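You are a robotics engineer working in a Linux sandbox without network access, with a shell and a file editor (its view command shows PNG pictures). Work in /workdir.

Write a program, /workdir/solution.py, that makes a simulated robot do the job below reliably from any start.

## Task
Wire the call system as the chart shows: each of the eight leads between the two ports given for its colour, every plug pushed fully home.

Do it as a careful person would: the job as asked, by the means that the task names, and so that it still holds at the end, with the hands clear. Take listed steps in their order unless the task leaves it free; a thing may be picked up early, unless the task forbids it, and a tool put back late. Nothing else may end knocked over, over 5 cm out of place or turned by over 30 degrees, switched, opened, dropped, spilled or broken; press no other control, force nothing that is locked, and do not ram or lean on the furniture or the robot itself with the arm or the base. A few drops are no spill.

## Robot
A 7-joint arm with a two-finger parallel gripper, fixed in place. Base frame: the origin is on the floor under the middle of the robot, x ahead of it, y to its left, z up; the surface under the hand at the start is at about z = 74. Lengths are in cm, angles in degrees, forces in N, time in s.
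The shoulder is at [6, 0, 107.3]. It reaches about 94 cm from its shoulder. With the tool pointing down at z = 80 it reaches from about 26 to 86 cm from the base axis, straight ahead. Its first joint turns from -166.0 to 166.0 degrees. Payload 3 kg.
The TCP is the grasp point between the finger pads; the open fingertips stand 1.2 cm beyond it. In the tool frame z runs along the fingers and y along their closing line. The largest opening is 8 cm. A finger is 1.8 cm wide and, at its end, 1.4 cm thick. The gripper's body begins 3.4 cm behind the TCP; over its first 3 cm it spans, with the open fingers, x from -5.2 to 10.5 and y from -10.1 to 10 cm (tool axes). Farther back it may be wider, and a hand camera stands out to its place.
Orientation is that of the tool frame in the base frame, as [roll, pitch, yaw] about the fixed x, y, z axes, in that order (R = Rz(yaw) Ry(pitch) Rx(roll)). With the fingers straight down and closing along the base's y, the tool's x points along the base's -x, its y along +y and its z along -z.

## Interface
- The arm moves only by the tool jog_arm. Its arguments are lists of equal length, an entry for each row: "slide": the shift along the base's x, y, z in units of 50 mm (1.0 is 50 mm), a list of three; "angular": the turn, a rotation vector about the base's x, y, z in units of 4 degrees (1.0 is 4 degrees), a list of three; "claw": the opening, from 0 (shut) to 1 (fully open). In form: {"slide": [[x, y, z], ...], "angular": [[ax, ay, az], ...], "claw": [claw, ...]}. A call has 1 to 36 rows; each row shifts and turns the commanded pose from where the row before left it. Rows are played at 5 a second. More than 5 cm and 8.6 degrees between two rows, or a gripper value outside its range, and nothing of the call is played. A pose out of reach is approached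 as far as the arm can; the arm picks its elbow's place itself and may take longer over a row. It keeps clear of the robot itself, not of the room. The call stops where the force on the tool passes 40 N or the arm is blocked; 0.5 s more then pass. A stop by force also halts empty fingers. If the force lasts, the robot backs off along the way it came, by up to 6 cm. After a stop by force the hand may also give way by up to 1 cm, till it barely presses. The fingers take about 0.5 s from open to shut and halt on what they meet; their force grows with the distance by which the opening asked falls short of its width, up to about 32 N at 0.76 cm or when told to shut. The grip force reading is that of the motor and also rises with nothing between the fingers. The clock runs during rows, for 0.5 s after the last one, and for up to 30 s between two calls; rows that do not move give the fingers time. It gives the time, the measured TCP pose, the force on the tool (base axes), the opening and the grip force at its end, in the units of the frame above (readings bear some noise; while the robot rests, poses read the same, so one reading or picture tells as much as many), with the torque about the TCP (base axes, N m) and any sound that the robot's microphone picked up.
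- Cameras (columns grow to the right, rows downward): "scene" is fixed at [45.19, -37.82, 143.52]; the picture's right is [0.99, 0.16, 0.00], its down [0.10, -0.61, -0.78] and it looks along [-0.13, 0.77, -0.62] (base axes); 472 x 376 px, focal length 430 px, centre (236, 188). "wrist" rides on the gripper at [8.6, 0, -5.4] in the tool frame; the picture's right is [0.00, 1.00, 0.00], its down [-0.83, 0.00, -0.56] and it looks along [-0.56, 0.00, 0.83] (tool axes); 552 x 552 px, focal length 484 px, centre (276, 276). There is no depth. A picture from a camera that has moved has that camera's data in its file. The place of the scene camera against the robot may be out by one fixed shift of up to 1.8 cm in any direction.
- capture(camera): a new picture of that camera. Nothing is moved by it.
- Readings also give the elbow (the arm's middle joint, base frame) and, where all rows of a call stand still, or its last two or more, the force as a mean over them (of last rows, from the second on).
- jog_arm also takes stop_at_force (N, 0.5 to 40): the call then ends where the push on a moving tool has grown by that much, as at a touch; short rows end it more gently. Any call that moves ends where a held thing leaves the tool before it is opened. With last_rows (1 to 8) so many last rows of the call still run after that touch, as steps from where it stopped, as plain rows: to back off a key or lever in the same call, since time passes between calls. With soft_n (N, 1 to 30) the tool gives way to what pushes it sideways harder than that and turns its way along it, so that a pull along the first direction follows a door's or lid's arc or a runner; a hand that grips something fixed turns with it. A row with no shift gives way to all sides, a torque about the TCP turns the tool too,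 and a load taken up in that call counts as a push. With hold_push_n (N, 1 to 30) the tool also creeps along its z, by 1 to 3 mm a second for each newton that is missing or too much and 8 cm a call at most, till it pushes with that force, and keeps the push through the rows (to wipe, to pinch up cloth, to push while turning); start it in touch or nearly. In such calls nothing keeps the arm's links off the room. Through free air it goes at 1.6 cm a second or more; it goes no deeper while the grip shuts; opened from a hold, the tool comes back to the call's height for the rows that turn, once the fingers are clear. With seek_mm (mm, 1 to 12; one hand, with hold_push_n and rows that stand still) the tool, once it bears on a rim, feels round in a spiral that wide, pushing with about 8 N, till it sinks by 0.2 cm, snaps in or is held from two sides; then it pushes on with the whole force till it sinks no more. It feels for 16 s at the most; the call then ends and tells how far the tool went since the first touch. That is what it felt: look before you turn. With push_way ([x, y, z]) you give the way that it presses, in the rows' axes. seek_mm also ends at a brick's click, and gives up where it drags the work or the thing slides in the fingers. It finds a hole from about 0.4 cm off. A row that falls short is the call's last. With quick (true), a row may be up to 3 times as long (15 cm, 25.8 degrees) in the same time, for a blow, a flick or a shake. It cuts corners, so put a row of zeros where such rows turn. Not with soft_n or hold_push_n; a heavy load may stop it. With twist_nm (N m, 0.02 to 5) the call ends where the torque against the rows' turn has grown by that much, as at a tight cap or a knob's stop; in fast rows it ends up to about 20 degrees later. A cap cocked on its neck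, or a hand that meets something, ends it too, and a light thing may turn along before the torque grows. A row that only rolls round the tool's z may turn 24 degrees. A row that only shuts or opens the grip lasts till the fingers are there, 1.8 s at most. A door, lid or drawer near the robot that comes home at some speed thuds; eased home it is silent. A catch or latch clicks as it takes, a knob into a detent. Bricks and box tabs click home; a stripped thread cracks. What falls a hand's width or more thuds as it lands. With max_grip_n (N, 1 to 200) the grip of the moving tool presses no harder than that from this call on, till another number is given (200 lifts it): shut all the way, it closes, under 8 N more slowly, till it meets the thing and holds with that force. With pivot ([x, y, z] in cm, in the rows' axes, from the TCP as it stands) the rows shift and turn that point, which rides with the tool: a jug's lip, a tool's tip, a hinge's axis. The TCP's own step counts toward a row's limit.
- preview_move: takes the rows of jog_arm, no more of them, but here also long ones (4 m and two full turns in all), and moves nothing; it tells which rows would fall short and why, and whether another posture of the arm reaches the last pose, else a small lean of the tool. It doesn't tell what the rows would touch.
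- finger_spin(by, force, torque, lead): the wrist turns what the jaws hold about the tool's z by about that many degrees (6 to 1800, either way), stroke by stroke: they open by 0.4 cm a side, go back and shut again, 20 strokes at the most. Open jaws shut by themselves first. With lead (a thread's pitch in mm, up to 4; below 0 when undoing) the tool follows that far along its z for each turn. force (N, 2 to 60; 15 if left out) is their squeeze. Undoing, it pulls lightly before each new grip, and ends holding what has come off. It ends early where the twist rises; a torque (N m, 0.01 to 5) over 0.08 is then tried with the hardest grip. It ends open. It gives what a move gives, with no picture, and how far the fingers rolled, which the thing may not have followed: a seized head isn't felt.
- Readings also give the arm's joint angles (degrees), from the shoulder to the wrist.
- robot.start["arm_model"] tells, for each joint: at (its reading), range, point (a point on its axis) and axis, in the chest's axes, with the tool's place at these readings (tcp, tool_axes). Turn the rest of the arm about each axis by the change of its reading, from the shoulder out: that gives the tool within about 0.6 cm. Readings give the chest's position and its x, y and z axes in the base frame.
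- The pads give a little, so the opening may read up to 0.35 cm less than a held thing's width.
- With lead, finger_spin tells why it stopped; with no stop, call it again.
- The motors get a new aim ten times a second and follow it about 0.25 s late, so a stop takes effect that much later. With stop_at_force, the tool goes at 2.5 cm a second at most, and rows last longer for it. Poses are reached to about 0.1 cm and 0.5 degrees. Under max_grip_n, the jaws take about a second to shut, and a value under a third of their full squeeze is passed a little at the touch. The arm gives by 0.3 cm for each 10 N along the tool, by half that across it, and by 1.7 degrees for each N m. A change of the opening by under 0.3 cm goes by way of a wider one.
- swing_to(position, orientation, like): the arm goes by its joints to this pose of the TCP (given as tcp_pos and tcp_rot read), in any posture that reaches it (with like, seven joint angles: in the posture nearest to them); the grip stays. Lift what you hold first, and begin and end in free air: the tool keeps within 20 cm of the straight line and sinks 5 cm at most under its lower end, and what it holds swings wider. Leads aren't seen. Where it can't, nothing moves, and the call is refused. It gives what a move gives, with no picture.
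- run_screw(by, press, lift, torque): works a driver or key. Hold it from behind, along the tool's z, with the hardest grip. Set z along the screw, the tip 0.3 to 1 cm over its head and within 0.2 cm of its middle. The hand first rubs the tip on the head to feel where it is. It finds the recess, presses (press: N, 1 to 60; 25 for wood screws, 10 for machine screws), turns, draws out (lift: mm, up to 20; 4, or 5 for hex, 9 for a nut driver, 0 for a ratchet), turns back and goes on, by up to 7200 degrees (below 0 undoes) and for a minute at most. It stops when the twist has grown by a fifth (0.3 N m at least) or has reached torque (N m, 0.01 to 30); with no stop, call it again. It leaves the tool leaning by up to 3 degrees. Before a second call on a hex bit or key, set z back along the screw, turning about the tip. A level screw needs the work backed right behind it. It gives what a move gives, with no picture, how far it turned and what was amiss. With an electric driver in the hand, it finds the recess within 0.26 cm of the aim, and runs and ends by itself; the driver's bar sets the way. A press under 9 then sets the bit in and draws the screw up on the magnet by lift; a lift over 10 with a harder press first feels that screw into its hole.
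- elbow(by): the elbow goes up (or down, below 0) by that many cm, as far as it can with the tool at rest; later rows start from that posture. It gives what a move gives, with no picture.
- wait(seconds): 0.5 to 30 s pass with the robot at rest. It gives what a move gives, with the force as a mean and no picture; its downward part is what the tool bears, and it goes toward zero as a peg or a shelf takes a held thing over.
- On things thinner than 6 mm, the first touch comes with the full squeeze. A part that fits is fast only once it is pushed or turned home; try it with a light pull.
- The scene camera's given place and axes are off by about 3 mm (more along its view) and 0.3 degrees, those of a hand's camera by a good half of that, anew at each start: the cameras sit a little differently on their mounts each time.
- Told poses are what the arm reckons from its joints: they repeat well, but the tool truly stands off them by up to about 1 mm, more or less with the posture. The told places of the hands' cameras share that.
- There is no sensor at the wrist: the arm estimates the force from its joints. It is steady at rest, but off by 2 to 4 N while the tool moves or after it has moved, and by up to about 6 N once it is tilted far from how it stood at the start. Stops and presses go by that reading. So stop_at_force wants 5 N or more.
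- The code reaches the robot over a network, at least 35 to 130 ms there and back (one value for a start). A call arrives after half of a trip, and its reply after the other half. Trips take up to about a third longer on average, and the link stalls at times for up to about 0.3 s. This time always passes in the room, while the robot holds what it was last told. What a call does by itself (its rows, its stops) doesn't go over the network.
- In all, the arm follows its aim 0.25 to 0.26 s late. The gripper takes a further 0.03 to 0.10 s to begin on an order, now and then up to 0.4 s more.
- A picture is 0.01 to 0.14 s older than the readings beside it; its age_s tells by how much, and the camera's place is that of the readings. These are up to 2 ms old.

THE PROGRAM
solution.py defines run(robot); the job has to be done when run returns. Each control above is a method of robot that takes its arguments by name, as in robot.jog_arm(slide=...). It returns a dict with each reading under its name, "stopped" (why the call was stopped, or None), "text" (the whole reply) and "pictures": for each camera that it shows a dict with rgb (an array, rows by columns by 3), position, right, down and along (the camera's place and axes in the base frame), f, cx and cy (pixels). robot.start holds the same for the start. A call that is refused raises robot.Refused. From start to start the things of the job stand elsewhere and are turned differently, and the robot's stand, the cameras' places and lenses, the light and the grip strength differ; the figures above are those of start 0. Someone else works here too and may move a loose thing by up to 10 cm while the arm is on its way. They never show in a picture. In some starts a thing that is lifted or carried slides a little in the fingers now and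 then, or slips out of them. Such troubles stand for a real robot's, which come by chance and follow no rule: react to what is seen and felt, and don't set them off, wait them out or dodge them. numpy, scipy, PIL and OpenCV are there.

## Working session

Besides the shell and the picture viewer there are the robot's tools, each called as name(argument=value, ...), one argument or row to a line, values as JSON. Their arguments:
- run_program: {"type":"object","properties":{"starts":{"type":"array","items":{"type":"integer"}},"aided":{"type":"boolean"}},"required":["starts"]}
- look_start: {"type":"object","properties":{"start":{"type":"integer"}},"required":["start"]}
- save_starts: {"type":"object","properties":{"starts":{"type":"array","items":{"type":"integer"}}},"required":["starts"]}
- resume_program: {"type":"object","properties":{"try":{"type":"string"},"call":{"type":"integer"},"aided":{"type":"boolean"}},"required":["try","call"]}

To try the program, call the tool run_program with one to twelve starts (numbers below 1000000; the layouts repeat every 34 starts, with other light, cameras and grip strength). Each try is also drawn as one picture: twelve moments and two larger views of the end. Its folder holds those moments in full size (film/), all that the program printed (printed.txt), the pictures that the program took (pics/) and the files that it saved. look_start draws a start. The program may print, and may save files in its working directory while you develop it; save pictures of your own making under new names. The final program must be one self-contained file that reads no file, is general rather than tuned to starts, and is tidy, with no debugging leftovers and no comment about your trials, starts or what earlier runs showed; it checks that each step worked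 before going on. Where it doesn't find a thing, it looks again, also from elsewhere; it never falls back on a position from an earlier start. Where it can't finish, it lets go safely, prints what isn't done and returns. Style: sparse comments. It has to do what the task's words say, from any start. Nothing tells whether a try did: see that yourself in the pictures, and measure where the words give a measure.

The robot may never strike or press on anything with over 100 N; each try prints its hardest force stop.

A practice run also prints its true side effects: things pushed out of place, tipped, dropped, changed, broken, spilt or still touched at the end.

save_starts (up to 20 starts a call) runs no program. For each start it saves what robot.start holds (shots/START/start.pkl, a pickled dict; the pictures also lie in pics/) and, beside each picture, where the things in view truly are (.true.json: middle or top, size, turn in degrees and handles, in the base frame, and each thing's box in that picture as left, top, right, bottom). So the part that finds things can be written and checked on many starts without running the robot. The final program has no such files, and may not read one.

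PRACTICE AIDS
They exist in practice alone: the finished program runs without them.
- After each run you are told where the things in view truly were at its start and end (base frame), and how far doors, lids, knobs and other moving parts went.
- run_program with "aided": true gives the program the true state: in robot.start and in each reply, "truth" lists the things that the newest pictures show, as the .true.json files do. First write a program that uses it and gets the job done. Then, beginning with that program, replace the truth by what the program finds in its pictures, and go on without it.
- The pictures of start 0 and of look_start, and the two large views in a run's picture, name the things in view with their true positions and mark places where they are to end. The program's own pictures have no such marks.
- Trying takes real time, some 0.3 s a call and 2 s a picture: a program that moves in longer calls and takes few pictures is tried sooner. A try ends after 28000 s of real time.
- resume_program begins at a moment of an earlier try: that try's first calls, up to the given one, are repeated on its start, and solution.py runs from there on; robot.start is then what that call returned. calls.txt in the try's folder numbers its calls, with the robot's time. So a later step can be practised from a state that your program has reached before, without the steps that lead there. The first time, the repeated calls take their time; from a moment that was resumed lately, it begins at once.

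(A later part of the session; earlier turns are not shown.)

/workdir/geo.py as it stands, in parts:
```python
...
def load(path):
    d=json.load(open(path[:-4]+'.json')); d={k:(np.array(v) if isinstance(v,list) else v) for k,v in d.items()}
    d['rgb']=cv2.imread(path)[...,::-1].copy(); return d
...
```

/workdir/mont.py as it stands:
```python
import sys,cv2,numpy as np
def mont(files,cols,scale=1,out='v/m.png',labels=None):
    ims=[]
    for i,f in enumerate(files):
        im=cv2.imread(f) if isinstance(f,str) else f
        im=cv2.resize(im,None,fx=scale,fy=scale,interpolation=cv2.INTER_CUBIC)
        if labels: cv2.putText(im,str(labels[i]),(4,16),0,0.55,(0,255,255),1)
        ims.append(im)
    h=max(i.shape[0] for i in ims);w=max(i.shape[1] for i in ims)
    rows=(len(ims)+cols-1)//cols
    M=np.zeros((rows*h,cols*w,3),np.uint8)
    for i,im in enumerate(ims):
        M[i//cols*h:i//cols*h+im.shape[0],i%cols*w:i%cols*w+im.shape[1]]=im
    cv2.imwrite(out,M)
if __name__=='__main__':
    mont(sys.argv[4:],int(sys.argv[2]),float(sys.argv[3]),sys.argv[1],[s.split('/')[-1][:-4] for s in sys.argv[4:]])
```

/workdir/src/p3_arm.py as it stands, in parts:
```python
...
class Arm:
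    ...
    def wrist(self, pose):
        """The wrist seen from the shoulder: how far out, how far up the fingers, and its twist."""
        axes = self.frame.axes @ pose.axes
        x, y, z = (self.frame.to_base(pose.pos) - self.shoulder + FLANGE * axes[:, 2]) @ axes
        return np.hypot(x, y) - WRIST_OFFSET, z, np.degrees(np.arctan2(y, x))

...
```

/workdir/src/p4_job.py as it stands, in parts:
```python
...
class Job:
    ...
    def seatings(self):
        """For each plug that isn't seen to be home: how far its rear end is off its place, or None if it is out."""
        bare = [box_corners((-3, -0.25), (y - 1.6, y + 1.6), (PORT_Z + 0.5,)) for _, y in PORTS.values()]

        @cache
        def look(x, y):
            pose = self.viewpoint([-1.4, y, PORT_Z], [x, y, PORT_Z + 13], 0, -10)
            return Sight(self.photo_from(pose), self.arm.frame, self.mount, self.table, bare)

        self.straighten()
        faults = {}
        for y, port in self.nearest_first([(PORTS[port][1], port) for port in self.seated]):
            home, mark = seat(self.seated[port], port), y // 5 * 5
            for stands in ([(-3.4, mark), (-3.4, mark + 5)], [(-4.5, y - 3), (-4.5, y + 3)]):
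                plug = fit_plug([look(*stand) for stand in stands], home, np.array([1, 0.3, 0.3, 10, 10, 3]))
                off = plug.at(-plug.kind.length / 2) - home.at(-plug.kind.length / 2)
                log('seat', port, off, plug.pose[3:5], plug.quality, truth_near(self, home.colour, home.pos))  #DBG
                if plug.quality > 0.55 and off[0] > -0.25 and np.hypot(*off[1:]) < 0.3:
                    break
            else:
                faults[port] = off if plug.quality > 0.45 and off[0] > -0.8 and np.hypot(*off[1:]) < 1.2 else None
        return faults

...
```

View /workdir/runs/039_start90/film.png

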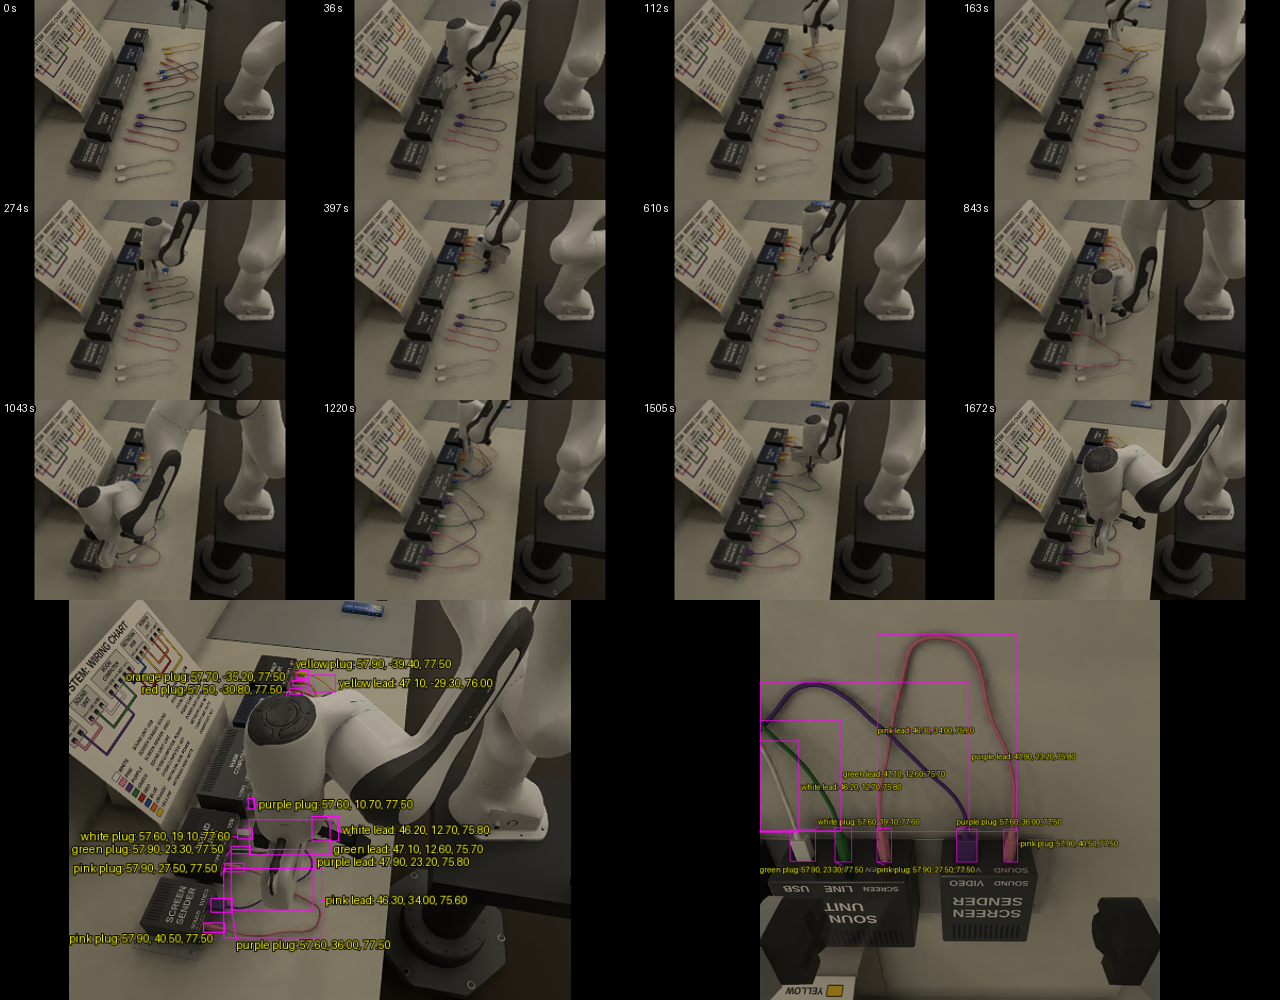

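```bash
cd /workdir && cat > t27.py <<'E'
import sys,glob,re,numpy as np,collections
rows=[]
for pat in sys.argv[1:]:
  for f in sorted(glob.glob('runs/%s_start*/log.txt'%pat)):
    for l in open(f).read().splitlines():
        m=re.search(r' seat (.*?) \[(.*?)\] \[(.*?)\] (\S+)(.*)',l)
        if m:
            v=list(map(float,(m[2]+' '+m[3]+' '+m[4]).split())); rows.append((f.split('/')[1],l.split()[0],m[1],v,m[5]))
np.set_printoptions(precision=2,suppress=True,linewidth=170)
by=collections.defaultdict(list)
for r in rows: by[r[2]].append(r[3])
for p,v in by.items():
    v=np.array(v); print('%-15s'%p,'x',np.percentile(v[:,0],[0,10,50,90]),'y',np.percentile(v[:,1],[5,50,95]),'z',np.percentile(v[:,2],[5,50,95]),'yaw',np.percentile(v[:,3],[5,50,95]))
for r in rows:
    v=r[3]
    if abs(v[1])>0.13 or abs(v[3])>2.2 or abs(v[2])>0.22 or v[0]<-0.16: print(r[0],r[1],r[2],v,r[4][:70])
E
python3 t27.py 037 038
```

```text
sender SOUND    x [-0.42 -0.13  0.01  0.06] y [-0.08 -0.02  0.05] z [-0.    0.1   0.24] yaw [0.15 0.64 1.38]
sender VIDEO    x [-0.16  0.03  0.1   0.2 ] y [-0.34  0.    0.09] z [-0.14 -0.02  0.16] yaw [-0.72 -0.    5.63]
sound SCREEN    x [-0.18 -0.15 -0.08 -0.  ] y [-0.06  0.01  0.04] z [-0.08  0.03  0.09] yaw [-0.35 -0.01  0.64]
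sound LINE      x [-0.05 -0.03  0.03  0.06] y [-0.39 -0.03  0.04] z [-0.13 -0.05  0.03] yaw [-0.4   0.25  6.18]
sound USB       x [-0.1   0.    0.04  0.08] y [-0.07 -0.04  0.03] z [-0.1   0.07  0.2 ] yaw [0.4  0.97 1.55]
computer VIDEO  x [-0.15  0.01  0.04  0.08] y [-0.03  0.03  0.34] z [-0.24 -0.03  0.07] yaw [-9.3  -0.26  0.1 ]
computer USB    x [-0.02  0.06  0.12  0.18] y [-0.05 -0.02  0.18] z [-0.05  0.04  0.1 ] yaw [-2.66  0.89  1.46]
computer SOUND  x [-0.11 -0.03  0.01  0.04] y [-0.03  0.03  0.08] z [-0.11 -0.03  0.08] yaw [-1.38 -0.26  0.49]
computer NET    x [0.01 0.02 0.05 0.08] y [-0.04 -0.02  0.02] z [-0.1  -0.01  0.05] yaw [-0.28  0.03  0.35]
computer POWER  x [-0.09 -0.04 -0.    0.02] y [-0.32 -0.01  0.08] z [-0.16 -0.05  0.12] yaw [-1.59  0.12  5.62]
hub NET 1       x [0.01 0.03 0.05 0.08] y [-0.04  0.01  0.06] z [-0.13 -0.04  0.07] yaw [-1.17  0.    0.2 ]
hub NET 2       x [-0.06 -0.01  0.01  0.04] y [-0.12 -0.03  0.06] z [-0.08 -0.02  0.09] yaw [-0.37  0.41  2.04]
hub POWER       x [-0.11 -0.09 -0.04 -0.  ] y [-0.04  0.01  0.08] z [-0.13  0.01  0.09] yaw [-0.97  0.04  0.76]
power OUT 1     x [-0.1  -0.06 -0.01  0.03] y [-0.1   0.06  0.66] z [-0.07  0.04  0.11] yaw [-11.63  -1.3    1.77]
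power OUT 2     x [-0.14 -0.1  -0.05  0.02] y [-0.04  0.01  0.05] z [-0.09  0.02  0.09] yaw [-0.7  -0.18  0.26]
power NET       x [-0.03 -0.02  0.04  0.05] y [-0.05  0.01  0.06] z [-0.09 -0.02  0.04] yaw [-0.97 -0.16  0.25]
037_start18 828 sender SOUND [0.04, 0.03, 0.24, 0.27, -3.56, 0.89]  (truth ([-1.26 39.98 3.52] 0.01 90))
037_start18 842 computer POWER [-0.09, -0.33, -0.05, 5.67, 3.38, 0.83]  (truth ([-1.54 -7.25 3.52] 6.01 91))
037_start18 845 computer POWER [-0.05, -0.35, -0.06, 5.74, 2.32, 0.82]  (truth ([-1.54 -7.25 3.52] 6.01 91))
037_start18 909 sender SOUND [-0.01, 0.04, 0.24, 0.08, -2.55, 0.89]  (truth ([-1.26 39.98 3.52] 0.01 90))
037_start2 1088 computer USB [-0.01, 0.35, 0.02, -5.83, -0.97, 0.86]  (truth ([-1.56 5.97 3.47] -7.11 89))
037_start2 1091 computer USB [-0.02, 0.36, 0.03, -6.46, -2.05, 0.88]  (truth ([-1.56 5.97 3.47] -7.11 89))
037_start2 1096 computer POWER [-0.07, 0.01, -0.25, -0.19, 0.78, 0.82]  (truth ([-1.38 -7.23 3.47] -1.11 91))
037_start27 917 sender SOUND [0.06, 0.07, 0.31, 0.83, -5.38, 0.87]  (truth ([-1.31 39.93 3.47] -0.03 90))
037_start27 933 computer SOUND [-0.11, 0.19, -0.02, -2.28, 3.35, 0.82]  (truth ([-1.40 1.53 3.47] -2.03 90))
037_start34 959 sender SOUND [0.06, -0.03, 0.23, 0.88, -3.91, 0.89]  (truth ([-1.26 39.92 3.55] -0.00 90))
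037_start34 961 sender VIDEO [3.99, 0.26, 0.18, -4.56, -3.18, 0.0]  (truth ([-7.76 29.32 0.85] 35.00 81))
037_start34 964 sender VIDEO [3.82, 0.0, 0.4, 0.17, -10.07, 0.0]  (truth ([-7.76 29.32 0.85] 35.00 81))
037_start34 1092 sender SOUND [0.1, -0.03, 0.27, 0.76, -4.13, 0.89]  (truth ([-1.26 39.92 3.55] -0.00 90))
037_start39 818 computer VIDEO [3.76, 0.22, 0.16, -8.17, -3.69, 0.0]  (truth ([-5.64 19.41 0.59] -43.93 90))
037_start40 1174 hub NET 2 [-0.0, 0.09, -0.15, -2.28, 3.03, 0.87]  
037_start40 1187 sound SCREEN [-0.17, -0.06, -0.02, 1.18, 4.16, 0.81]  (truth ([-1.27 27.09 3.54] 1.04 91))
037_start41 1068 sound SCREEN [-0.18, 0.01, 0.0, -0.08, 2.58, 0.8]  (truth ([-1.22 26.91 3.51] 0.06 89))
037_start41 1070 sound LINE [0.01, -0.3, -0.05, 4.8, -1.09, 0.79]  (truth ([-1.22 22.53 3.51] 4.06 90))
037_start41 1073 sound LINE [0.04, -0.31, -0.06, 4.73, -0.22, 0.79]  (truth ([-1.22 22.53 3.51] 4.06 90))
037_start41 1076 computer VIDEO [-0.14, 0.72, -0.24, -12.71, 4.49, 0.89]  (truth ([-1.63 10.37 3.41] -12.94 93))
037_start41 1078 computer VIDEO [-0.15, 0.72, -0.24, -12.77, 5.3, 0.89]  (truth ([-1.63 10.37 3.41] -12.94 93))
037_start41 1092 power OUT 1 [-0.03, 0.94, 0.02, -16.55, -0.09, 0.87]  (truth ([-1.52 -31.00 3.51] -15.94 90))
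037_start41 1095 power OUT 1 [-0.05, 0.98, 0.06, -16.56, -0.03, 0.87]  (truth ([-1.52 -31.00 3.51] -15.94 90))
037_start41 1280 power OUT 1 [0.02, 0.43, -0.05, -7.92, 1.4, 0.79]  (truth ([-1.45 -31.35 3.51] -6.94 90))
037_start41 1283 power OUT 1 [0.02, 0.41, 0.1, -7.72, 0.95, 0.79]  (truth ([-1.45 -31.35 3.51] -6.94 90))
037_start41 1296 computer VIDEO [0.03, 0.0, -0.26, -0.07, 4.34, 0.89]  (truth ([-1.42 10.01 3.41] 0.06 93))
037_start41 1298 sound LINE [0.05, -0.41, -0.06, 6.57, -0.28, 0.8]  (truth ([-1.22 22.53 3.51] 6.06 91))
037_start41 1301 sound LINE [0.05, -0.42, -0.08, 6.69, 0.62, 0.79]  (truth ([-1.22 22.53 3.51] 6.06 91))
037_start41 1376 sound LINE [0.03, -0.22, 0.01, 3.79, 0.14, 0.78]  (truth ([-1.15 22.60 3.51] 3.06 90))
037_start41 1379 computer VIDEO [0.01, -0.02, -0.26, -0.01, 4.16, 0.9]  (truth ([-1.42 10.01 3.41] 0.06 93))
037_start41 1385 computer POWER [0.01, 0.12, 0.01, -2.26, -1.45, 0.84]  (truth ([-1.40 -7.10 3.51] -1.94 89))
037_start41 1393 power OUT 1 [0.03, 0.63, 0.01, -11.08, 1.05, 0.82]  (truth ([-1.45 -31.21 3.51] -10.94 89))
037_start41 1395 power OUT 1 [0.03, 0.6, 0.09, -10.95, 0.35, 0.81]  (truth ([-1.45 -31.21 3.51] -10.94 89))
037_start41 1429 power OUT 1 [0.02, 0.44, 0.05, -7.93, 1.0, 0.79]  (truth ([-1.45 -31.35 3.51] -6.94 89))
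037_start41 1431 power OUT 1 [0.01, 0.44, 0.08, -7.88, 0.88, 0.79]  (truth ([-1.45 -31.35 3.51] -6.94 89))
037_start41 1447 sound LINE [0.03, -0.38, -0.08, 6.07, 0.14, 0.8]  (truth ([-1.22 22.53 3.51] 5.06 90))
037_start41 1450 sound LINE [0.07, -0.37, -0.04, 6.08, 0.19, 0.8]  (truth ([-1.22 22.53 3.51] 5.06 90))
037_start7 1232 sound LINE [0.04, -0.17, -0.11, 2.09, -0.29, 0.79]  (truth ([-1.12 22.86 3.60] 1.98 90))
037_start7 1250 power OUT 1 [-0.03, 0.58, -0.02, -9.74, 1.15, 0.82]  (truth ([-1.42 -31.02 3.60] -10.02 90))
037_start7 1253 power OUT 1 [-0.03, 0.56, 0.0, -9.75, 1.07, 0.83]  (truth ([-1.42 -31.02 3.60] -10.02 90))
037_start7 1288 power OUT 1 [0.03, 0.18, -0.01, -2.96, 1.08, 0.84]  (truth ([-1.28 -31.31 3.60] -3.02 90))
037_start7 1306 sound LINE [0.05, -0.19, -0.06, 2.52, -0.46, 0.82]  (truth ([-1.12 22.86 3.60] 1.98 90))
038_start42 821 sender SOUND [-0.42, -0.05, 0.18, 1.32, 14.33, 0.8]  
038_start45 929 power OUT 2 [-0.09, 0.16, -0.13, -2.14, 3.89, 0.81]  
038_start46 1280 sender VIDEO [-0.15, -1.18, -0.1, 19.77, 2.42, 0.95]  
038_start46 1283 sender VIDEO [-0.16, -1.19, -0.14, 19.99, 2.83, 0.92]  
038_start46 1306 power OUT 1 [-0.06, 0.26, 0.05, -3.94, 0.19, 0.85]  
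038_start46 1365 power OUT 1 [-0.05, 0.21, 0.14, -3.92, 0.23, 0.85]  
038_start48 1055 sender SOUND [-0.41, -0.03, 0.2, 0.74, 15.21, 0.77]  
038_start49 1007 sender SOUND [-0.4, -0.09, 0.09, 2.35, 17.28, 0.75]  
038_start51 847 sender SOUND [-0.35, 0.02, 0.03, 0.11, 15.11, 0.77]  
038_start51 874 power OUT 1 [0.07, 0.27, 0.03, -4.98, 0.58, 0.94]  
038_start52 849 computer POWER [-0.05, -0.32, -0.05, 5.58, 2.7, 0.83]  
038_start52 852 computer POWER [-0.01, -0.31, -0.01, 5.61, 2.18, 0.82]  
038_start52 860 power OUT 1 [-0.1, -0.16, 0.08, 2.61, 0.01, 0.83]  
038_start52 895 power OUT 1 [-0.08, -0.15, -0.06, 2.56, -0.09, 0.85]  
```

```bash
cd /workdir && ls runs/039_start90/pics/*wrist.png | wc -l; cat runs/039_start90/printed.txt; awk '$4!="jog_arm"' runs/039_start90/calls.txt | awk '{c[$4]++} END{for(k in c) print k,c[k]}'; python3 - <<'E'
import glob,cv2,numpy as np
from mont import mont
d='runs/039_start90'
fs=sorted(glob.glob(d+'/pics/*wrist.png'),key=lambda f:int(f.split('/')[-1].split('_')[0]))
T=[l.split()[1] for l in open(d+'/calls.txt') if 'capture' in l]
import json
sel=[]
for i,f in enumerate(fs[1:]):
    j=json.load(open(f.replace('.png','.json')))
    if j['position'][2]>99: sel.append((f,T[i]))
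print(len(sel),[t for _,t in sel])
sel=sel[4:]
ims=[(cv2.imread(f)*1.5).clip(0,255).astype(np.uint8)[40:470] for f,_ in sel]
mont(ims,8,0.42,'v/a.png',[t for _,t in sel])
E
```

```text
243
All eight leads are plugged in.
swing_to 3
capture 242
elbow 29
38 ['6.7', '9.0', '11.4', '13.7', '60.8', '107.6', '156.6', '215.5', '262.7', '321.2', '365.1', '418.7', '421.2', '425.0', '495.6', '563.2', '598.8', '668.7', '694.6', '743.0', '786.3', '830.4', '880.7', '926.1', '975.1', '1037.3', '1089.6', '1113.5', '1174.3', '1217.9', '1234.2', '1236.5', '1323.5', '1325.7', '1390.0', '1435.0', '1480.0', '1519.4']
```

View /workdir/v/a.png

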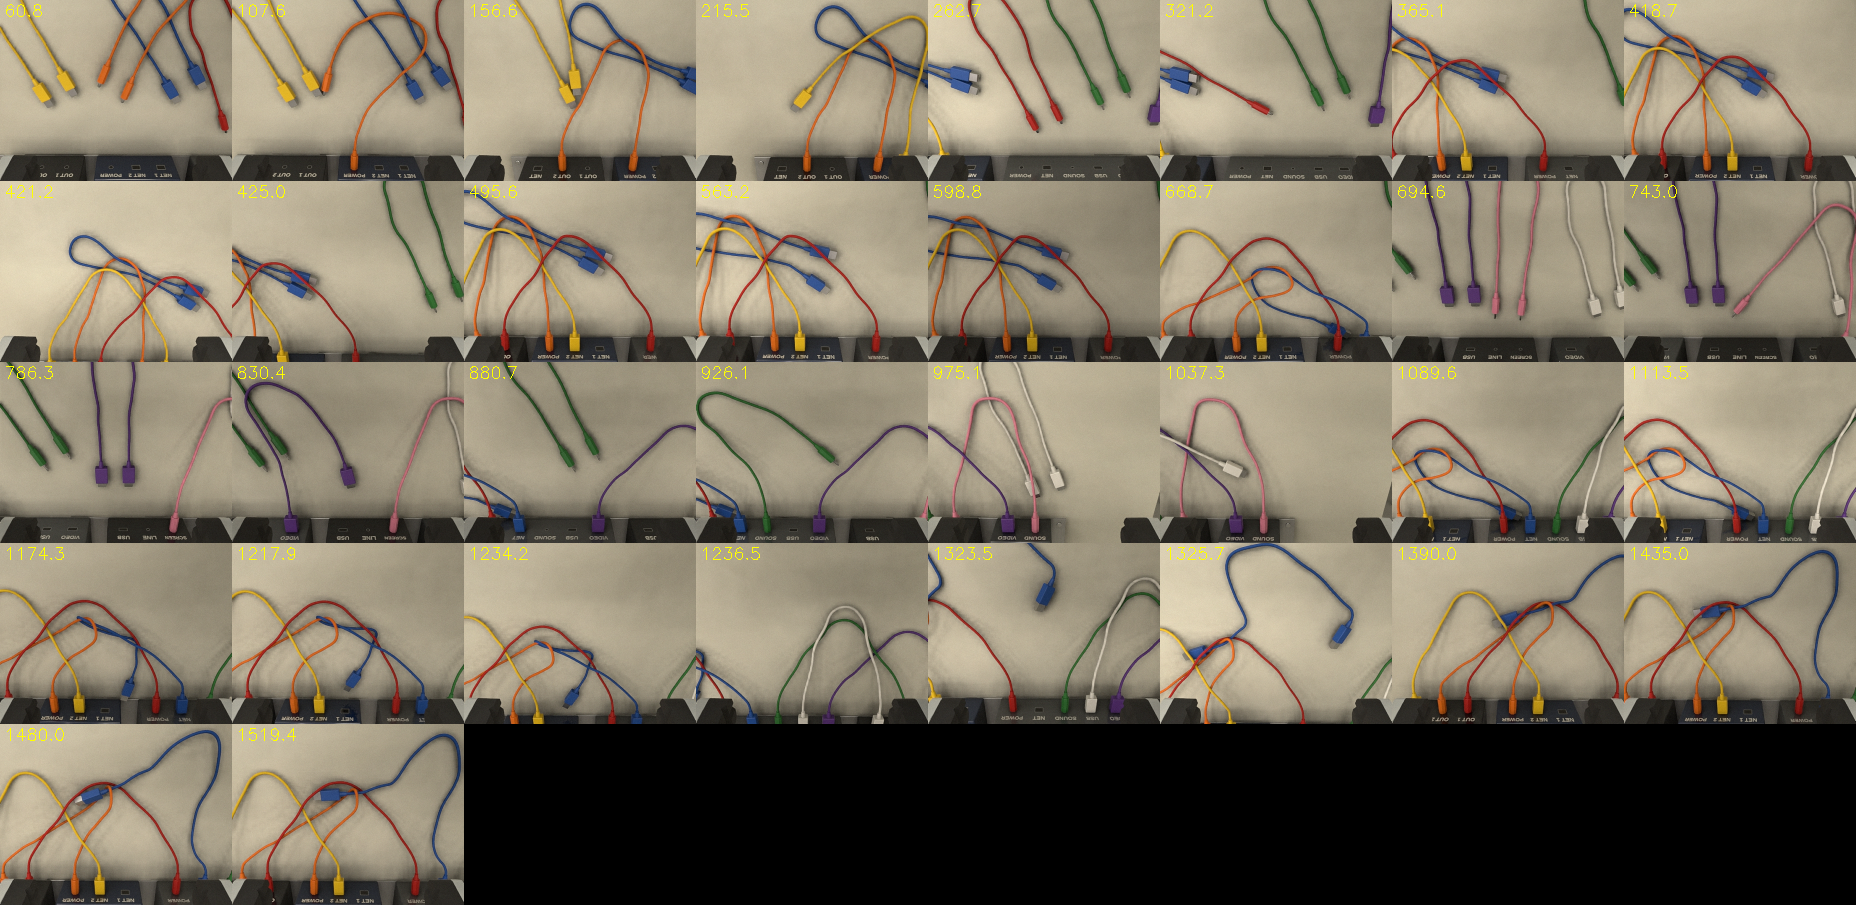

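```bash
cd /workdir && cp solution.py final_v1.py && python3 - <<'E'
p='src/p4_job.py'; t=open(p).read()
old="if plug.quality > 0.55 and off[0] > -0.25 and np.hypot(*off[1:]) < 0.3:"
assert old in t
t=t.replace(old,"if plug.quality > 0.55 and off[0] > -0.25 and abs(off[1]) < 0.2 and abs(off[2]) < 0.3:")
open(p,'w').write(t)
E
python3 build.py dev
```

```text
(no output)
```

run_program(
  starts=[66,67,68,69,70,71,72,73,74,75,56,58],
)

```text
start 66: the program ran to its end; ended at 906 s after 434 calls; force stops 0; side effects: none; picture: runs/040_start66/film.png
truly, at the start (base frame, cm): white lead middle [1.3, 58.0, 74.3]; white plug middle [9.8, 66.4, 74.6], turned -56.0 degrees; white plug middle [12.3, 62.8, 74.6], turned -56.0 degrees; pink lead middle [18.6, 52.2, 74.3]; pink plug middle [22.4, 64.2, 74.6], turned -31.0 degrees; pink plug middle [26.2, 61.4, 74.6], turned -27.0 degrees; purple lead middle [18.0, 42.9, 74.4]; purple plug middle [26.9, 50.3, 74.6], turned -61.0 degrees; purple plug middle [29.1, 47.9, 74.6], turned -61.0 degrees; green lead middle [32.2, 40.6, 74.3]; green plug middle [38.7, 51.0, 74.6], turned -42.0 degrees; green plug middle [41.9, 48.0, 74.6], turned -42.0 degrees; red lead middle [34.4, 32.7, 74.3]; red plug middle [41.7, 42.3, 74.6], turned -48.0 degrees; red plug middle [44.6, 39.1, 74.6], turned -48.0 degrees; blue lead middle [47.3, 24.5, 74.3]
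truly, at the end (base frame, cm): white lead middle [29.4, 51.5, 75.8]; white plug middle [34.3, 61.4, 77.6], turned -45.0 degrees; white plug middle [43.4, 52.3, 77.5], turned -45.0 degrees; pink lead middle [21.6, 63.1, 76.5]; pink plug middle [19.4, 76.6, 77.5], turned -44.0 degrees; pink plug middle [28.6, 67.5, 77.5], turned -45.0 degrees; purple lead middle [24.9, 57.3, 75.7]; purple plug middle [22.4, 73.2, 77.5], turned -43.0 degrees; purple plug middle [40.2, 55.4, 77.5], turned -49.0 degrees; green lead middle [31.5, 49.4, 75.8]; green plug middle [31.5, 64.5, 77.5], turned -45.0 degrees; green plug middle [46.6, 49.4, 77.5], turned -45.0 degrees; red lead middle [53.1, 29.1, 76.4]; red plug middle [52.5, 43.2, 77.5], turned -45.0 degrees; red plug middle [69.8, 25.9, 77.5], turned -45.0 degrees; blue lead middle [47.2, 33.0, 75.8]
All eight leads are plugged in.

start 67: the program ran to its end; ended at 3358 s after 1756 calls; force stops 0; side effects: none; picture: runs/040_start67/film.png
truly, at the start (base frame, cm): white lead middle [3.2, 54.0, 74.3]; white plug middle [6.5, 65.7, 74.6], turned -24.0 degrees; white plug middle [10.1, 63.6, 74.6], turned -23.0 degrees; pink lead middle [13.1, 60.9, 74.4]; pink plug middle [19.6, 71.1, 74.6], turned -44.0 degrees; pink plug middle [22.9, 68.3, 74.6], turned -43.0 degrees; purple lead middle [19.1, 53.5, 74.3]; purple plug middle [28.6, 60.9, 74.6], turned -63.0 degrees; purple plug middle [30.6, 57.0, 74.6], turned -63.0 degrees; green lead middle [26.6, 46.4, 74.3]; green plug middle [35.2, 55.2, 74.6], turned -55.0 degrees; green plug middle [37.7, 51.6, 74.6], turned -55.0 degrees; red lead middle [35.0, 34.1, 74.3]; red plug middle [40.8, 44.6, 74.6], turned -39.0 degrees; red plug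 middle [44.2, 41.9, 74.6], turned -39.0 degrees; blue lead middle [47.2, 25.3, 74.3]
truly, at the end (base frame, cm): white lead middle [29.6, 55.9, 79.5]; white plug middle [39.8, 55.7, 77.6], turned -42.0 degrees; white plug middle [30.8, 64.9, 77.5], turned 135.0 degrees; pink lead middle [15.9, 70.5, 76.5]; pink plug middle [15.8, 80.2, 77.5], turned -44.0 degrees; pink plug middle [25.0, 71.0, 77.5], turned -45.0 degrees; purple lead middle [22.3, 60.6, 75.8]; purple plug middle [18.8, 76.8, 77.5], turned -44.0 degrees; purple plug middle [36.8, 58.9, 77.5], turned -45.0 degrees; green lead middle [26.6, 55.4, 75.9]; green plug middle [28.0, 68.0, 77.5], turned -45.0 degrees; green plug middle [43.0, 53.0, 77.5], turned -46.0 degrees; red lead middle [49.6, 32.2, 76.4]; red plug middle [49.0, 46.7, 77.5], turned -45.0 degrees; red plug middle [66.2, 29.5, 77.5], turned -46.0 degrees; blue lead middle [44.2, 36.1, 75.9]
All eight leads are plugged in.

start 68: the program ran to its end; ended at 1196 s after 593 calls; force stops 0; side effects: none; picture: runs/040_start68/film.png
truly, at the start (base frame, cm): white lead middle [6.0, 59.8, 74.3]; white plug middle [15.2, 67.5, 74.6], turned -61.0 degrees; white plug middle [17.4, 63.7, 74.6], turned -61.0 degrees; pink lead middle [14.1, 55.8, 74.3]; pink plug middle [24.1, 62.9, 74.6], turned -65.0 degrees; pink plug middle [25.9, 58.9, 74.6], turned -65.0 degrees; purple lead middle [20.7, 44.8, 74.3]; purple plug middle [27.5, 54.7, 74.6], turned -45.0 degrees; purple plug middle [30.6, 51.5, 74.6], turned -45.0 degrees; green lead middle [29.0, 38.3, 74.3]; green plug middle [35.7, 48.5, 74.6], turned -44.0 degrees; green plug middle [38.9, 45.5, 74.6], turned -44.0 degrees; red lead middle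 [40.2, 33.8, 74.3]; red plug middle [44.8, 44.9, 74.6], turned -33.0 degrees; red plug middle [48.5, 42.5, 74.6], turned -33.0 degrees; blue lead middle [41.5, 24.4, 74.3]
truly, at the end (base frame, cm): white lead middle [30.6, 49.0, 75.8]; white plug middle [34.3, 61.3, 77.6], turned -45.0 degrees; white plug middle [43.4, 52.3, 77.5], turned -45.0 degrees; pink lead middle [15.9, 63.6, 75.6]; pink plug middle [19.4, 76.6, 77.5], turned -45.0 degrees; pink plug middle [28.6, 67.4, 77.5], turned -45.0 degrees; purple lead middle [24.6, 57.3, 75.9]; purple plug middle [22.4, 73.3, 77.6], turned -45.0 degrees; purple plug middle [40.3, 55.3, 77.5], turned -45.0 degrees; green lead middle [31.3, 49.5, 75.7]; green plug middle [31.5, 64.5, 77.5], turned -45.0 degrees; green plug middle [46.6, 49.4, 77.5], turned -45.0 degrees; red lead middle [53.1, 28.9, 76.3]; red plug middle [52.4, 43.2, 77.5], turned -48.0 degrees; red plug middle [69.8, 25.9, 77.5], turned -46.0 degrees; blue lead middle [47.8, 32.5, 75.8]
All eight leads are plugged in.

start 69: the program ran to its end; ended at 1129 s after 558 calls; force stops 0; side effects: none; picture: runs/040_start69/film.png
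truly, at the start (base frame, cm): white lead middle [42.4, 50.7, 74.3]; white plug middle [54.0, 47.4, 74.6], turned -116.0 degrees; white plug middle [52.0, 43.5, 74.6], turned -116.0 degrees; pink lead middle [37.5, 28.3, 74.5]; pink plug middle [46.1, 36.8, 74.6], turned -48.0 degrees; pink plug middle [48.4, 33.9, 74.6], turned -56.0 degrees; purple lead middle [34.7, 31.8, 74.4]; purple plug middle [46.1, 27.8, 74.6], turned -116.0 degrees; purple plug middle [44.1, 24.8, 74.7], turned -117.0 degrees; green lead middle [42.1, 20.6, 74.4]; green plug middle [54.1, 18.3, 74.6], turned -107.0 degrees; green plug middle [52.6, 14.3, 74.6], turned -112.0 degrees; red lead middle [37.2, 8.4, 74.3]; red plug middle [49.1, 10.0, 74.6], turned -93.0 degrees; red plug middle [48.8, 5.6, 74.6], turned -93.0 degrees; blue lead middle [35.8, 0.4, 74.3]
truly, at the end (base frame, cm): white lead middle [46.2, 22.4, 75.8]; white plug middle [57.6, 29.1, 77.4], turned -90.0 degrees; white plug middle [57.7, 16.3, 77.5], turned -90.0 degrees; pink lead middle [48.2, 39.1, 76.1]; pink plug middle [57.9, 50.5, 77.5], turned -89.0 degrees; pink plug middle [57.9, 37.5, 77.5], turned -90.0 degrees; purple lead middle [48.0, 34.1, 76.0]; purple plug middle [57.6, 46.0, 77.5], turned -90.0 degrees; purple plug middle [57.6, 20.6, 77.5], turned -90.0 degrees; green lead middle [49.5, 26.0, 75.9]; green plug middle [57.9, 33.3, 77.5], turned -90.0 degrees; green plug middle [57.9, 12.0, 77.5], turned -92.0 degrees; red lead middle [47.8, -8.0, 75.9]; red plug middle [57.7, 3.4, 77.5], turned -90.0 degrees; red plug middle [57.7, -21.0, 77.5], turned -90.0 degrees; blue lead middle [47.3, -1.2, 75.7]
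All eight leads are plugged in.

start 70: the program ran to its end; ended at 1204 s after 575 calls; force stops 1, the hardest at 40 N; side effects: none; picture: runs/040_start70/film.png
truly, at the start (base frame, cm): white lead middle [35.0, 40.2, 74.2]; white plug middle [44.5, 47.5, 74.6], turned -63.0 degrees; white plug middle [46.5, 43.6, 74.6], turned -63.0 degrees; pink lead middle [44.8, 44.2, 74.7]; pink plug middle [57.0, 44.1, 74.6], turned -102.0 degrees; pink plug middle [56.1, 39.8, 74.6], turned -102.0 degrees; purple lead middle [47.2, 19.3, 74.4]; purple plug middle [57.9, 24.4, 74.6], turned -74.0 degrees; purple plug middle [59.2, 20.2, 74.6], turned -73.0 degrees; green lead middle [36.6, 17.8, 74.5]; green plug middle [48.6, 18.3, 74.6], turned -97.0 degrees; green plug middle [48.6, 15.0, 74.6], turned -93.0 degrees; red lead middle [39.3, 12.5, 74.3]; red plug middle [51.1, 10.0, 74.6], turned -111.0 degrees; red plug middle [49.5, 6.4, 74.6], turned -107.0 degrees; blue lead middle [40.0, -3.4, 74.3]
truly, at the end (base frame, cm): white lead middle [53.3, 27.8, 76.3]; white plug middle [62.6, 29.2, 77.5], turned -90.0 degrees; pink lead middle [53.6, 38.8, 75.8]; pink plug middle [62.9, 50.5, 77.5], turned -89.0 degrees; pink plug middle [62.9, 37.5, 77.5], turned -90.0 degrees; purple lead middle [53.5, 32.4, 76.7]; purple plug middle [62.6, 46.0, 77.5], turned -90.0 degrees; purple plug middle [62.6, 20.6, 77.5], turned -90.0 degrees; green lead middle [52.1, 23.4, 75.7]; green plug middle [62.9, 33.3, 77.5], turned -90.0 degrees; red lead middle [52.6, -8.9, 76.2]; red plug middle [62.7, -21.0, 77.5], turned -90.0 degrees; blue lead middle [51.3, 1.3, 75.7]; orange lead middle [51.2, -18.8, 75.7]; orange plug middle [62.7,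 -13.5, 77.5], turned -90.0 degrees; orange plug middle [62.7, -25.2, 77.6], turned -90.0 degrees
All eight leads are plugged in.

start 71: the program ran to its end; ended at 945 s after 454 calls; force stops 0; side effects: none; picture: runs/040_start71/film.png
truly, at the start (base frame, cm): white lead middle [0.9, 54.4, 74.3]; white plug middle [5.8, 65.4, 74.6], turned -35.0 degrees; white plug middle [9.4, 62.9, 74.6], turned -35.0 degrees; pink lead middle [7.1, 49.2, 74.3]; pink plug middle [13.2, 59.9, 74.6], turned -40.0 degrees; pink plug middle [16.5, 57.0, 74.6], turned -40.0 degrees; purple lead middle [17.3, 49.5, 74.3]; purple plug middle [25.2, 58.5, 74.6], turned -52.0 degrees; purple plug middle [27.9, 55.1, 74.6], turned -52.0 degrees; green lead middle [17.4, 38.3, 74.3]; green plug middle [27.4, 47.7, 74.6], turned -55.0 degrees; green plug middle [26.5, 42.9, 74.6], turned -38.0 degrees; red lead middle [22.7, 34.2, 74.4]; red plug middle [31.6, 39.8, 74.6], turned -79.0 degrees; red plug middle [35.4, 37.3, 74.6], turned -69.0 degrees; blue lead middle [40.6, 22.4, 74.3]
truly, at the end (base frame, cm): white lead middle [23.7, 49.0, 75.5]; white plug middle [27.2, 61.3, 77.5], turned -45.0 degrees; pink lead middle [8.9, 63.6, 75.7]; pink plug middle [12.3, 76.6, 77.5], turned -45.0 degrees; pink plug middle [21.5, 67.5, 77.5], turned -45.0 degrees; purple lead middle [19.0, 56.7, 76.1]; purple plug middle [15.3, 73.3, 77.5], turned -44.0 degrees; purple plug middle [33.3, 55.3, 77.5], turned -45.0 degrees; green lead middle [23.5, 51.0, 75.4]; green plug middle [24.5, 64.5, 77.5], turned -45.0 degrees; red plug middle [62.7, 25.9, 77.5], turned -45.0 degrees; orange plug middle [57.4, 31.2, 77.5], turned -45.0 degrees; orange plug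 middle [65.7, 23.0, 77.5], turned -45.0 degrees; yellow plug middle [68.8, 20.1, 77.5], turned -45.0 degrees
All eight leads are plugged in.

start 72: the program ran to its end; ended at 951 s after 430 calls; force stops 0; side effects: none; picture: runs/040_start72/film.png
truly, at the start (base frame, cm): white lead middle [2.3, 53.6, 74.3]; white plug middle [10.5, 62.4, 74.6], turned -53.0 degrees; white plug middle [13.1, 58.9, 74.6], turned -53.0 degrees; pink lead middle [11.8, 40.5, 74.3]; pink plug middle [18.1, 51.1, 74.6], turned -41.0 degrees; pink plug middle [21.4, 48.2, 74.6], turned -41.0 degrees; purple lead middle [20.7, 39.4, 74.3]; purple plug middle [28.0, 48.9, 74.6], turned -48.0 degrees; purple plug middle [31.0, 45.6, 74.6], turned -48.0 degrees; green lead middle [29.7, 32.4, 74.3]; green plug middle [36.8, 42.3, 74.6], turned -46.0 degrees; green plug middle [39.9, 39.2, 74.6], turned -46.0 degrees; red lead middle [35.7, 20.3, 74.3]; red plug middle [40.8, 30.9, 74.6], turned -42.0 degrees; red plug middle [44.8, 28.5, 74.6], turned -35.0 degrees; blue lead middle [41.3, 21.1, 74.3]
truly, at the end (base frame, cm): white lead middle [30.9, 41.7, 75.5]; white plug middle [34.3, 54.3, 77.4], turned -45.0 degrees; white plug middle [43.3, 45.2, 77.5], turned -45.0 degrees; pink lead middle [15.9, 56.6, 75.6]; pink plug middle [19.4, 69.6, 77.5], turned -45.0 degrees; pink plug middle [28.6, 60.4, 77.5], turned -45.0 degrees; purple lead middle [24.5, 50.4, 75.8]; purple plug middle [22.4, 66.2, 77.5], turned -44.0 degrees; purple plug middle [40.3, 48.3, 77.5], turned -45.0 degrees; green lead middle [31.5, 42.3, 75.6]; green plug middle [31.5, 57.4, 77.5], turned -45.0 degrees; green plug middle [46.6, 42.4, 77.5], turned -45.0 degrees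; red lead middle [54.1, 20.3, 76.4]; red plug middle [52.5, 36.1, 77.6], turned -45.0 degrees; red plug middle [69.8, 18.9, 77.5], turned -45.0 degrees; blue lead middle [45.7, 26.8, 75.8]
All eight leads are plugged in.

start 73: the program ran to its end; ended at 1012 s after 507 calls; force stops 0; side effects: none; picture: runs/040_start73/film.png
truly, at the start (base frame, cm): white lead middle [6.9, 57.4, 74.3]; white plug middle [12.5, 68.0, 74.6], turned -38.0 degrees; white plug middle [16.0, 65.3, 74.6], turned -38.0 degrees; pink lead middle [10.3, 51.5, 74.6]; pink plug middle [21.2, 56.7, 74.6], turned 117.0 degrees; pink plug middle [22.0, 52.8, 74.6], turned 93.0 degrees; purple lead middle [21.2, 45.4, 74.3]; purple plug middle [32.3, 49.3, 74.6], turned -79.0 degrees; purple plug middle [33.3, 45.0, 74.6], turned -81.0 degrees; green lead middle [31.0, 25.7, 74.3]; green plug middle [34.1, 37.7, 74.6], turned -25.0 degrees; green plug middle [37.8, 35.8, 74.6], turned -26.0 degrees; red lead middle [34.7, 23.4, 74.4]; red plug middle [41.4, 33.3, 74.6], turned -40.0 degrees; red plug middle [44.4, 30.7, 74.6], turned -45.0 degrees; blue lead middle [47.5, 19.7, 74.3]
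truly, at the end (base frame, cm): white lead middle [30.7, 41.8, 75.9]; white plug middle [34.3, 54.3, 77.5], turned -45.0 degrees; white plug middle [43.4, 45.2, 77.5], turned -45.0 degrees; pink lead middle [17.5, 55.6, 76.0]; pink plug middle [19.4, 69.6, 77.5], turned -45.0 degrees; pink plug middle [28.6, 60.4, 77.5], turned -45.0 degrees; purple lead middle [23.4, 52.3, 76.2]; purple plug middle [22.3, 66.2, 77.5], turned -46.0 degrees; purple plug middle [40.3, 48.3, 77.5], turned -45.0 degrees; green lead middle [37.3, 41.1, 76.4]; green plug middle [31.6, 57.4, 77.5], turned -44.0 degrees; green plug middle [46.6, 42.3, 77.5], turned -45.0 degrees; red lead middle [53.1, 24.8, 76.4]; red plug middle [52.5, 36.1, 77.5], turned -46.0 degrees; red plug middle [69.7, 18.9, 77.5], turned -47.0 degrees; blue lead middle [46.5, 26.1, 75.5]
All eight leads are plugged in.

start 74: the program ran to its end; ended at 1229 s after 610 calls; force stops 1, the hardest at 40 N; side effects: none; picture: runs/040_start74/film.png
truly, at the start (base frame, cm): white lead middle [-2.1, 53.1, 74.3]; white plug middle [3.0, 63.9, 74.6], turned -35.0 degrees; white plug middle [6.6, 61.4, 74.6], turned -36.0 degrees; pink lead middle [7.6, 57.2, 74.3]; pink plug middle [12.6, 68.7, 74.6], turned -45.0 degrees; pink plug middle [15.7, 65.6, 74.6], turned -45.0 degrees; purple lead middle [9.0, 43.1, 74.3]; purple plug middle [19.3, 49.1, 74.6], turned -70.0 degrees; purple plug middle [20.8, 45.0, 74.6], turned -70.0 degrees; green lead middle [26.6, 40.6, 74.3]; green plug middle [33.2, 50.9, 74.6], turned -43.0 degrees; green plug middle [36.5, 47.9, 74.6], turned -43.0 degrees; red lead middle [33.0, 28.8, 74.3]; red plug middle [38.6, 39.4, 74.6], turned -38.0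 degrees; red plug middle [42.0, 36.7, 74.6], turned -38.0 degrees; blue lead middle [34.3, 21.2, 74.3]
truly, at the end (base frame, cm): white lead middle [23.4, 51.7, 75.9]; white plug middle [27.2, 61.3, 77.4], turned -45.0 degrees; white plug middle [36.3, 52.3, 77.5], turned -45.0 degrees; pink lead middle [15.3, 62.7, 76.7]; pink plug middle [12.3, 76.6, 77.5], turned -44.0 degrees; pink plug middle [21.5, 67.4, 77.5], turned -45.0 degrees; purple lead middle [18.6, 57.1, 75.9]; purple plug middle [15.3, 73.3, 77.5], turned -44.0 degrees; purple plug middle [33.2, 55.3, 77.5], turned -45.0 degrees; green lead middle [24.7, 49.1, 75.8]; green plug middle [24.5, 64.5, 77.5], turned -45.0 degrees; green plug middle [39.5, 49.4, 77.5], turned -45.0 degrees; red lead middle [46.8, 27.8, 76.0]; red plug middle [45.4, 43.2, 77.6], turned -45.0 degrees; red plug middle [62.7, 25.9, 77.5], turned -45.0 degrees; blue lead middle [39.0, 33.5, 75.7]
All eight leads are plugged in.

start 75: the program ran to its end; ended at 1670 s after 892 calls; force stops 0; side effects: none; picture: runs/040_start75/film.png
truly, at the start (base frame, cm): white lead middle [3.5, 46.9, 74.3]; white plug middle [6.7, 58.8, 74.6], turned -24.0 degrees; white plug middle [10.2, 56.4, 74.6], turned -25.0 degrees; pink lead middle [11.0, 52.1, 74.3]; pink plug middle [20.3, 59.8, 74.6], turned -59.0 degrees; pink plug middle [22.7, 56.1, 74.6], turned -59.0 degrees; purple lead middle [19.8, 43.5, 74.3]; purple plug middle [26.6, 53.4, 74.6], turned -45.0 degrees; purple plug middle [29.7, 50.2, 74.6], turned -45.0 degrees; green lead middle [31.0, 31.8, 74.4]; green plug middle [30.9, 43.8, 74.6], turned -13.0 degrees; green plug middle [34.2, 43.6, 74.6], turned -3.0 degrees;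 red lead middle [32.6, 30.1, 74.4]; red plug middle [40.2, 39.9, 74.6], turned -52.0 degrees; red plug middle [42.6, 36.0, 74.6], turned -42.0 degrees; blue lead middle [36.4, 21.5, 74.3]
truly, at the end (base frame, cm): white lead middle [27.5, 45.0, 75.7]; white plug middle [30.8, 57.8, 77.5], turned -44.0 degrees; white plug middle [39.8, 48.8, 77.5], turned -45.0 degrees; pink lead middle [14.2, 59.7, 75.6]; pink plug middle [15.8, 73.1, 77.5], turned -44.0 degrees; pink plug middle [25.0, 63.9, 77.5], turned -46.0 degrees; purple lead middle [20.3, 54.8, 75.7]; purple plug middle [18.8, 69.8, 77.5], turned -45.0 degrees; purple plug middle [36.8, 51.8, 77.4], turned -45.0 degrees; green lead middle [35.2, 49.7, 79.1]; green plug middle [43.1, 45.9, 77.5], turned -45.0 degrees; green plug middle [28.0, 60.9, 77.5], turned -44.0 degrees; red lead middle [49.2, 26.8, 76.5]; red plug middle [48.8, 39.6, 77.4], turned -48.0 degrees; red plug middle [66.2, 22.4, 77.5], turned -45.0 degrees; blue lead middle [42.9, 29.7, 76.1]
All eight leads are plugged in.

start 56: the program ran to its end; ended at 996 s after 480 calls; force stops 0; side effects: none; picture: runs/040_start56/film.png
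truly, at the start (base frame, cm): white lead middle [40.5, 37.8, 74.3]; white plug middle [50.7, 44.0, 74.6], turned -69.0 degrees; white plug middle [52.3, 39.9, 74.6], turned -69.0 degrees; pink lead middle [40.5, 26.4, 74.3]; pink plug middle [52.7, 27.7, 74.6], turned -94.0 degrees; pink plug middle [52.4, 23.3, 74.6], turned -94.0 degrees; purple lead middle [38.4, 17.4, 74.3]; purple plug middle [50.1, 19.9, 74.6], turned -89.0 degrees; purple plug middle [50.2, 15.5, 74.6], turned -89.0 degrees; green lead middle [35.7, 1.8, 74.3]; green plug middle [45.3, 9.6, 74.6], turned -61.0 degrees; green plug middle [47.4, 5.7, 74.6], turned -61.0 degrees; red lead middle [40.3, -7.7, 74.3]; red plug middle [50.1, -0.7, 74.6], turned -66.0 degrees; red plug middle [51.9, -4.7, 74.6], turned -66.0 degrees; blue lead middle [35.0, -19.0, 74.4]
truly, at the end (base frame, cm): white lead middle [46.2, 12.7, 75.9]; white plug middle [57.6, 19.1, 77.6], turned -90.0 degrees; white plug middle [57.6, 6.3, 77.5], turned -90.0 degrees; pink lead middle [46.3, 34.0, 75.6]; pink plug middle [57.9, 40.5, 77.5], turned -90.0 degrees; pink plug middle [57.9, 27.5, 77.5], turned -90.0 degrees; purple lead middle [47.9, 23.2, 75.8]; purple plug middle [57.6, 36.0, 77.5], turned -90.0 degrees; purple plug middle [57.6, 10.7, 77.5], turned -90.0 degrees; green lead middle [47.2, 12.6, 75.8]; green plug middle [57.9, 23.3, 77.5], turned -90.0 degrees; green plug middle [57.9, 2.0, 77.5], turned -90.0 degrees; red lead middle [47.6, -18.8, 75.9]; red plug middle [57.7, -6.6, 77.5], turned -89.0 degrees; red plug middle [57.7, -30.9, 77.5], turned -93.0 degrees; blue lead middle [49.3, -14.3, 75.7]
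All eight leads are plugged in.

start 58: the program ran to its end; ended at 3034 s after 1683 calls; force stops 1, the hardest at 40 N; side effects: none; picture: runs/040_start58/film.png
truly, at the start (base frame, cm): white lead middle [42.0, 42.3, 74.3]; white plug middle [52.9, 48.0, 74.6], turned -69.0 degrees; white plug middle [53.6, 43.9, 74.6], turned -73.0 degrees; pink lead middle [39.0, 36.7, 74.3]; pink plug middle [50.5, 38.4, 74.6], turned -94.0 degrees; pink plug middle [51.5, 34.7, 74.6], turned -90.0 degrees; purple lead middle [39.6, 27.0, 74.3]; purple plug middle [51.5, 28.5, 74.6], turned -93.0 degrees; purple plug middle [51.3, 24.1, 74.6], turned -93.0 degrees; green lead middle [37.3, 12.3, 74.4]; green plug middle [47.7, 18.5, 74.6], turned -73.0 degrees; green plug middle [49.6, 14.4, 74.6], turned -72.0 degrees; red lead middle [37.0, 10.4, 74.4]; red plug middle [49.0, 9.0, 74.6], turned -111.0 degrees; red plug middle [47.6, 4.8, 74.6], turned -104.0 degrees; blue lead middle [32.6, -4.6, 74.3]
truly, at the end (base frame, cm): white lead middle [46.2, 22.9, 76.2]; white plug middle [57.6, 29.1, 77.4], turned -89.0 degrees; white plug middle [57.6, 16.3, 77.6], turned -91.0 degrees; pink lead middle [46.3, 44.0, 75.7]; pink plug middle [57.9, 50.5, 77.5], turned -90.0 degrees; pink plug middle [57.9, 37.5, 77.5], turned -90.0 degrees; purple lead middle [47.9, 32.8, 76.1]; purple plug middle [57.6, 46.0, 77.5], turned -89.0 degrees; purple plug middle [57.6, 20.6, 77.5], turned -90.0 degrees; green lead middle [52.8, 18.6, 77.6]; green plug middle [57.9, 33.2, 77.5], turned 92.0 degrees; green plug middle [57.7, 12.0, 77.4], turned 89.0 degrees; red lead middle [52.2, 0.3, 77.4]; red plug middle [57.6, 3.6, 77.5], turned -94.0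 degrees; red plug middle [54.1, -16.1, 75.8], turned -12.0 degrees; blue lead middle [52.1, 5.7, 78.6]
Not done: red plug in power OUT 1
Pressed home, but still a little askew: computer POWER
```

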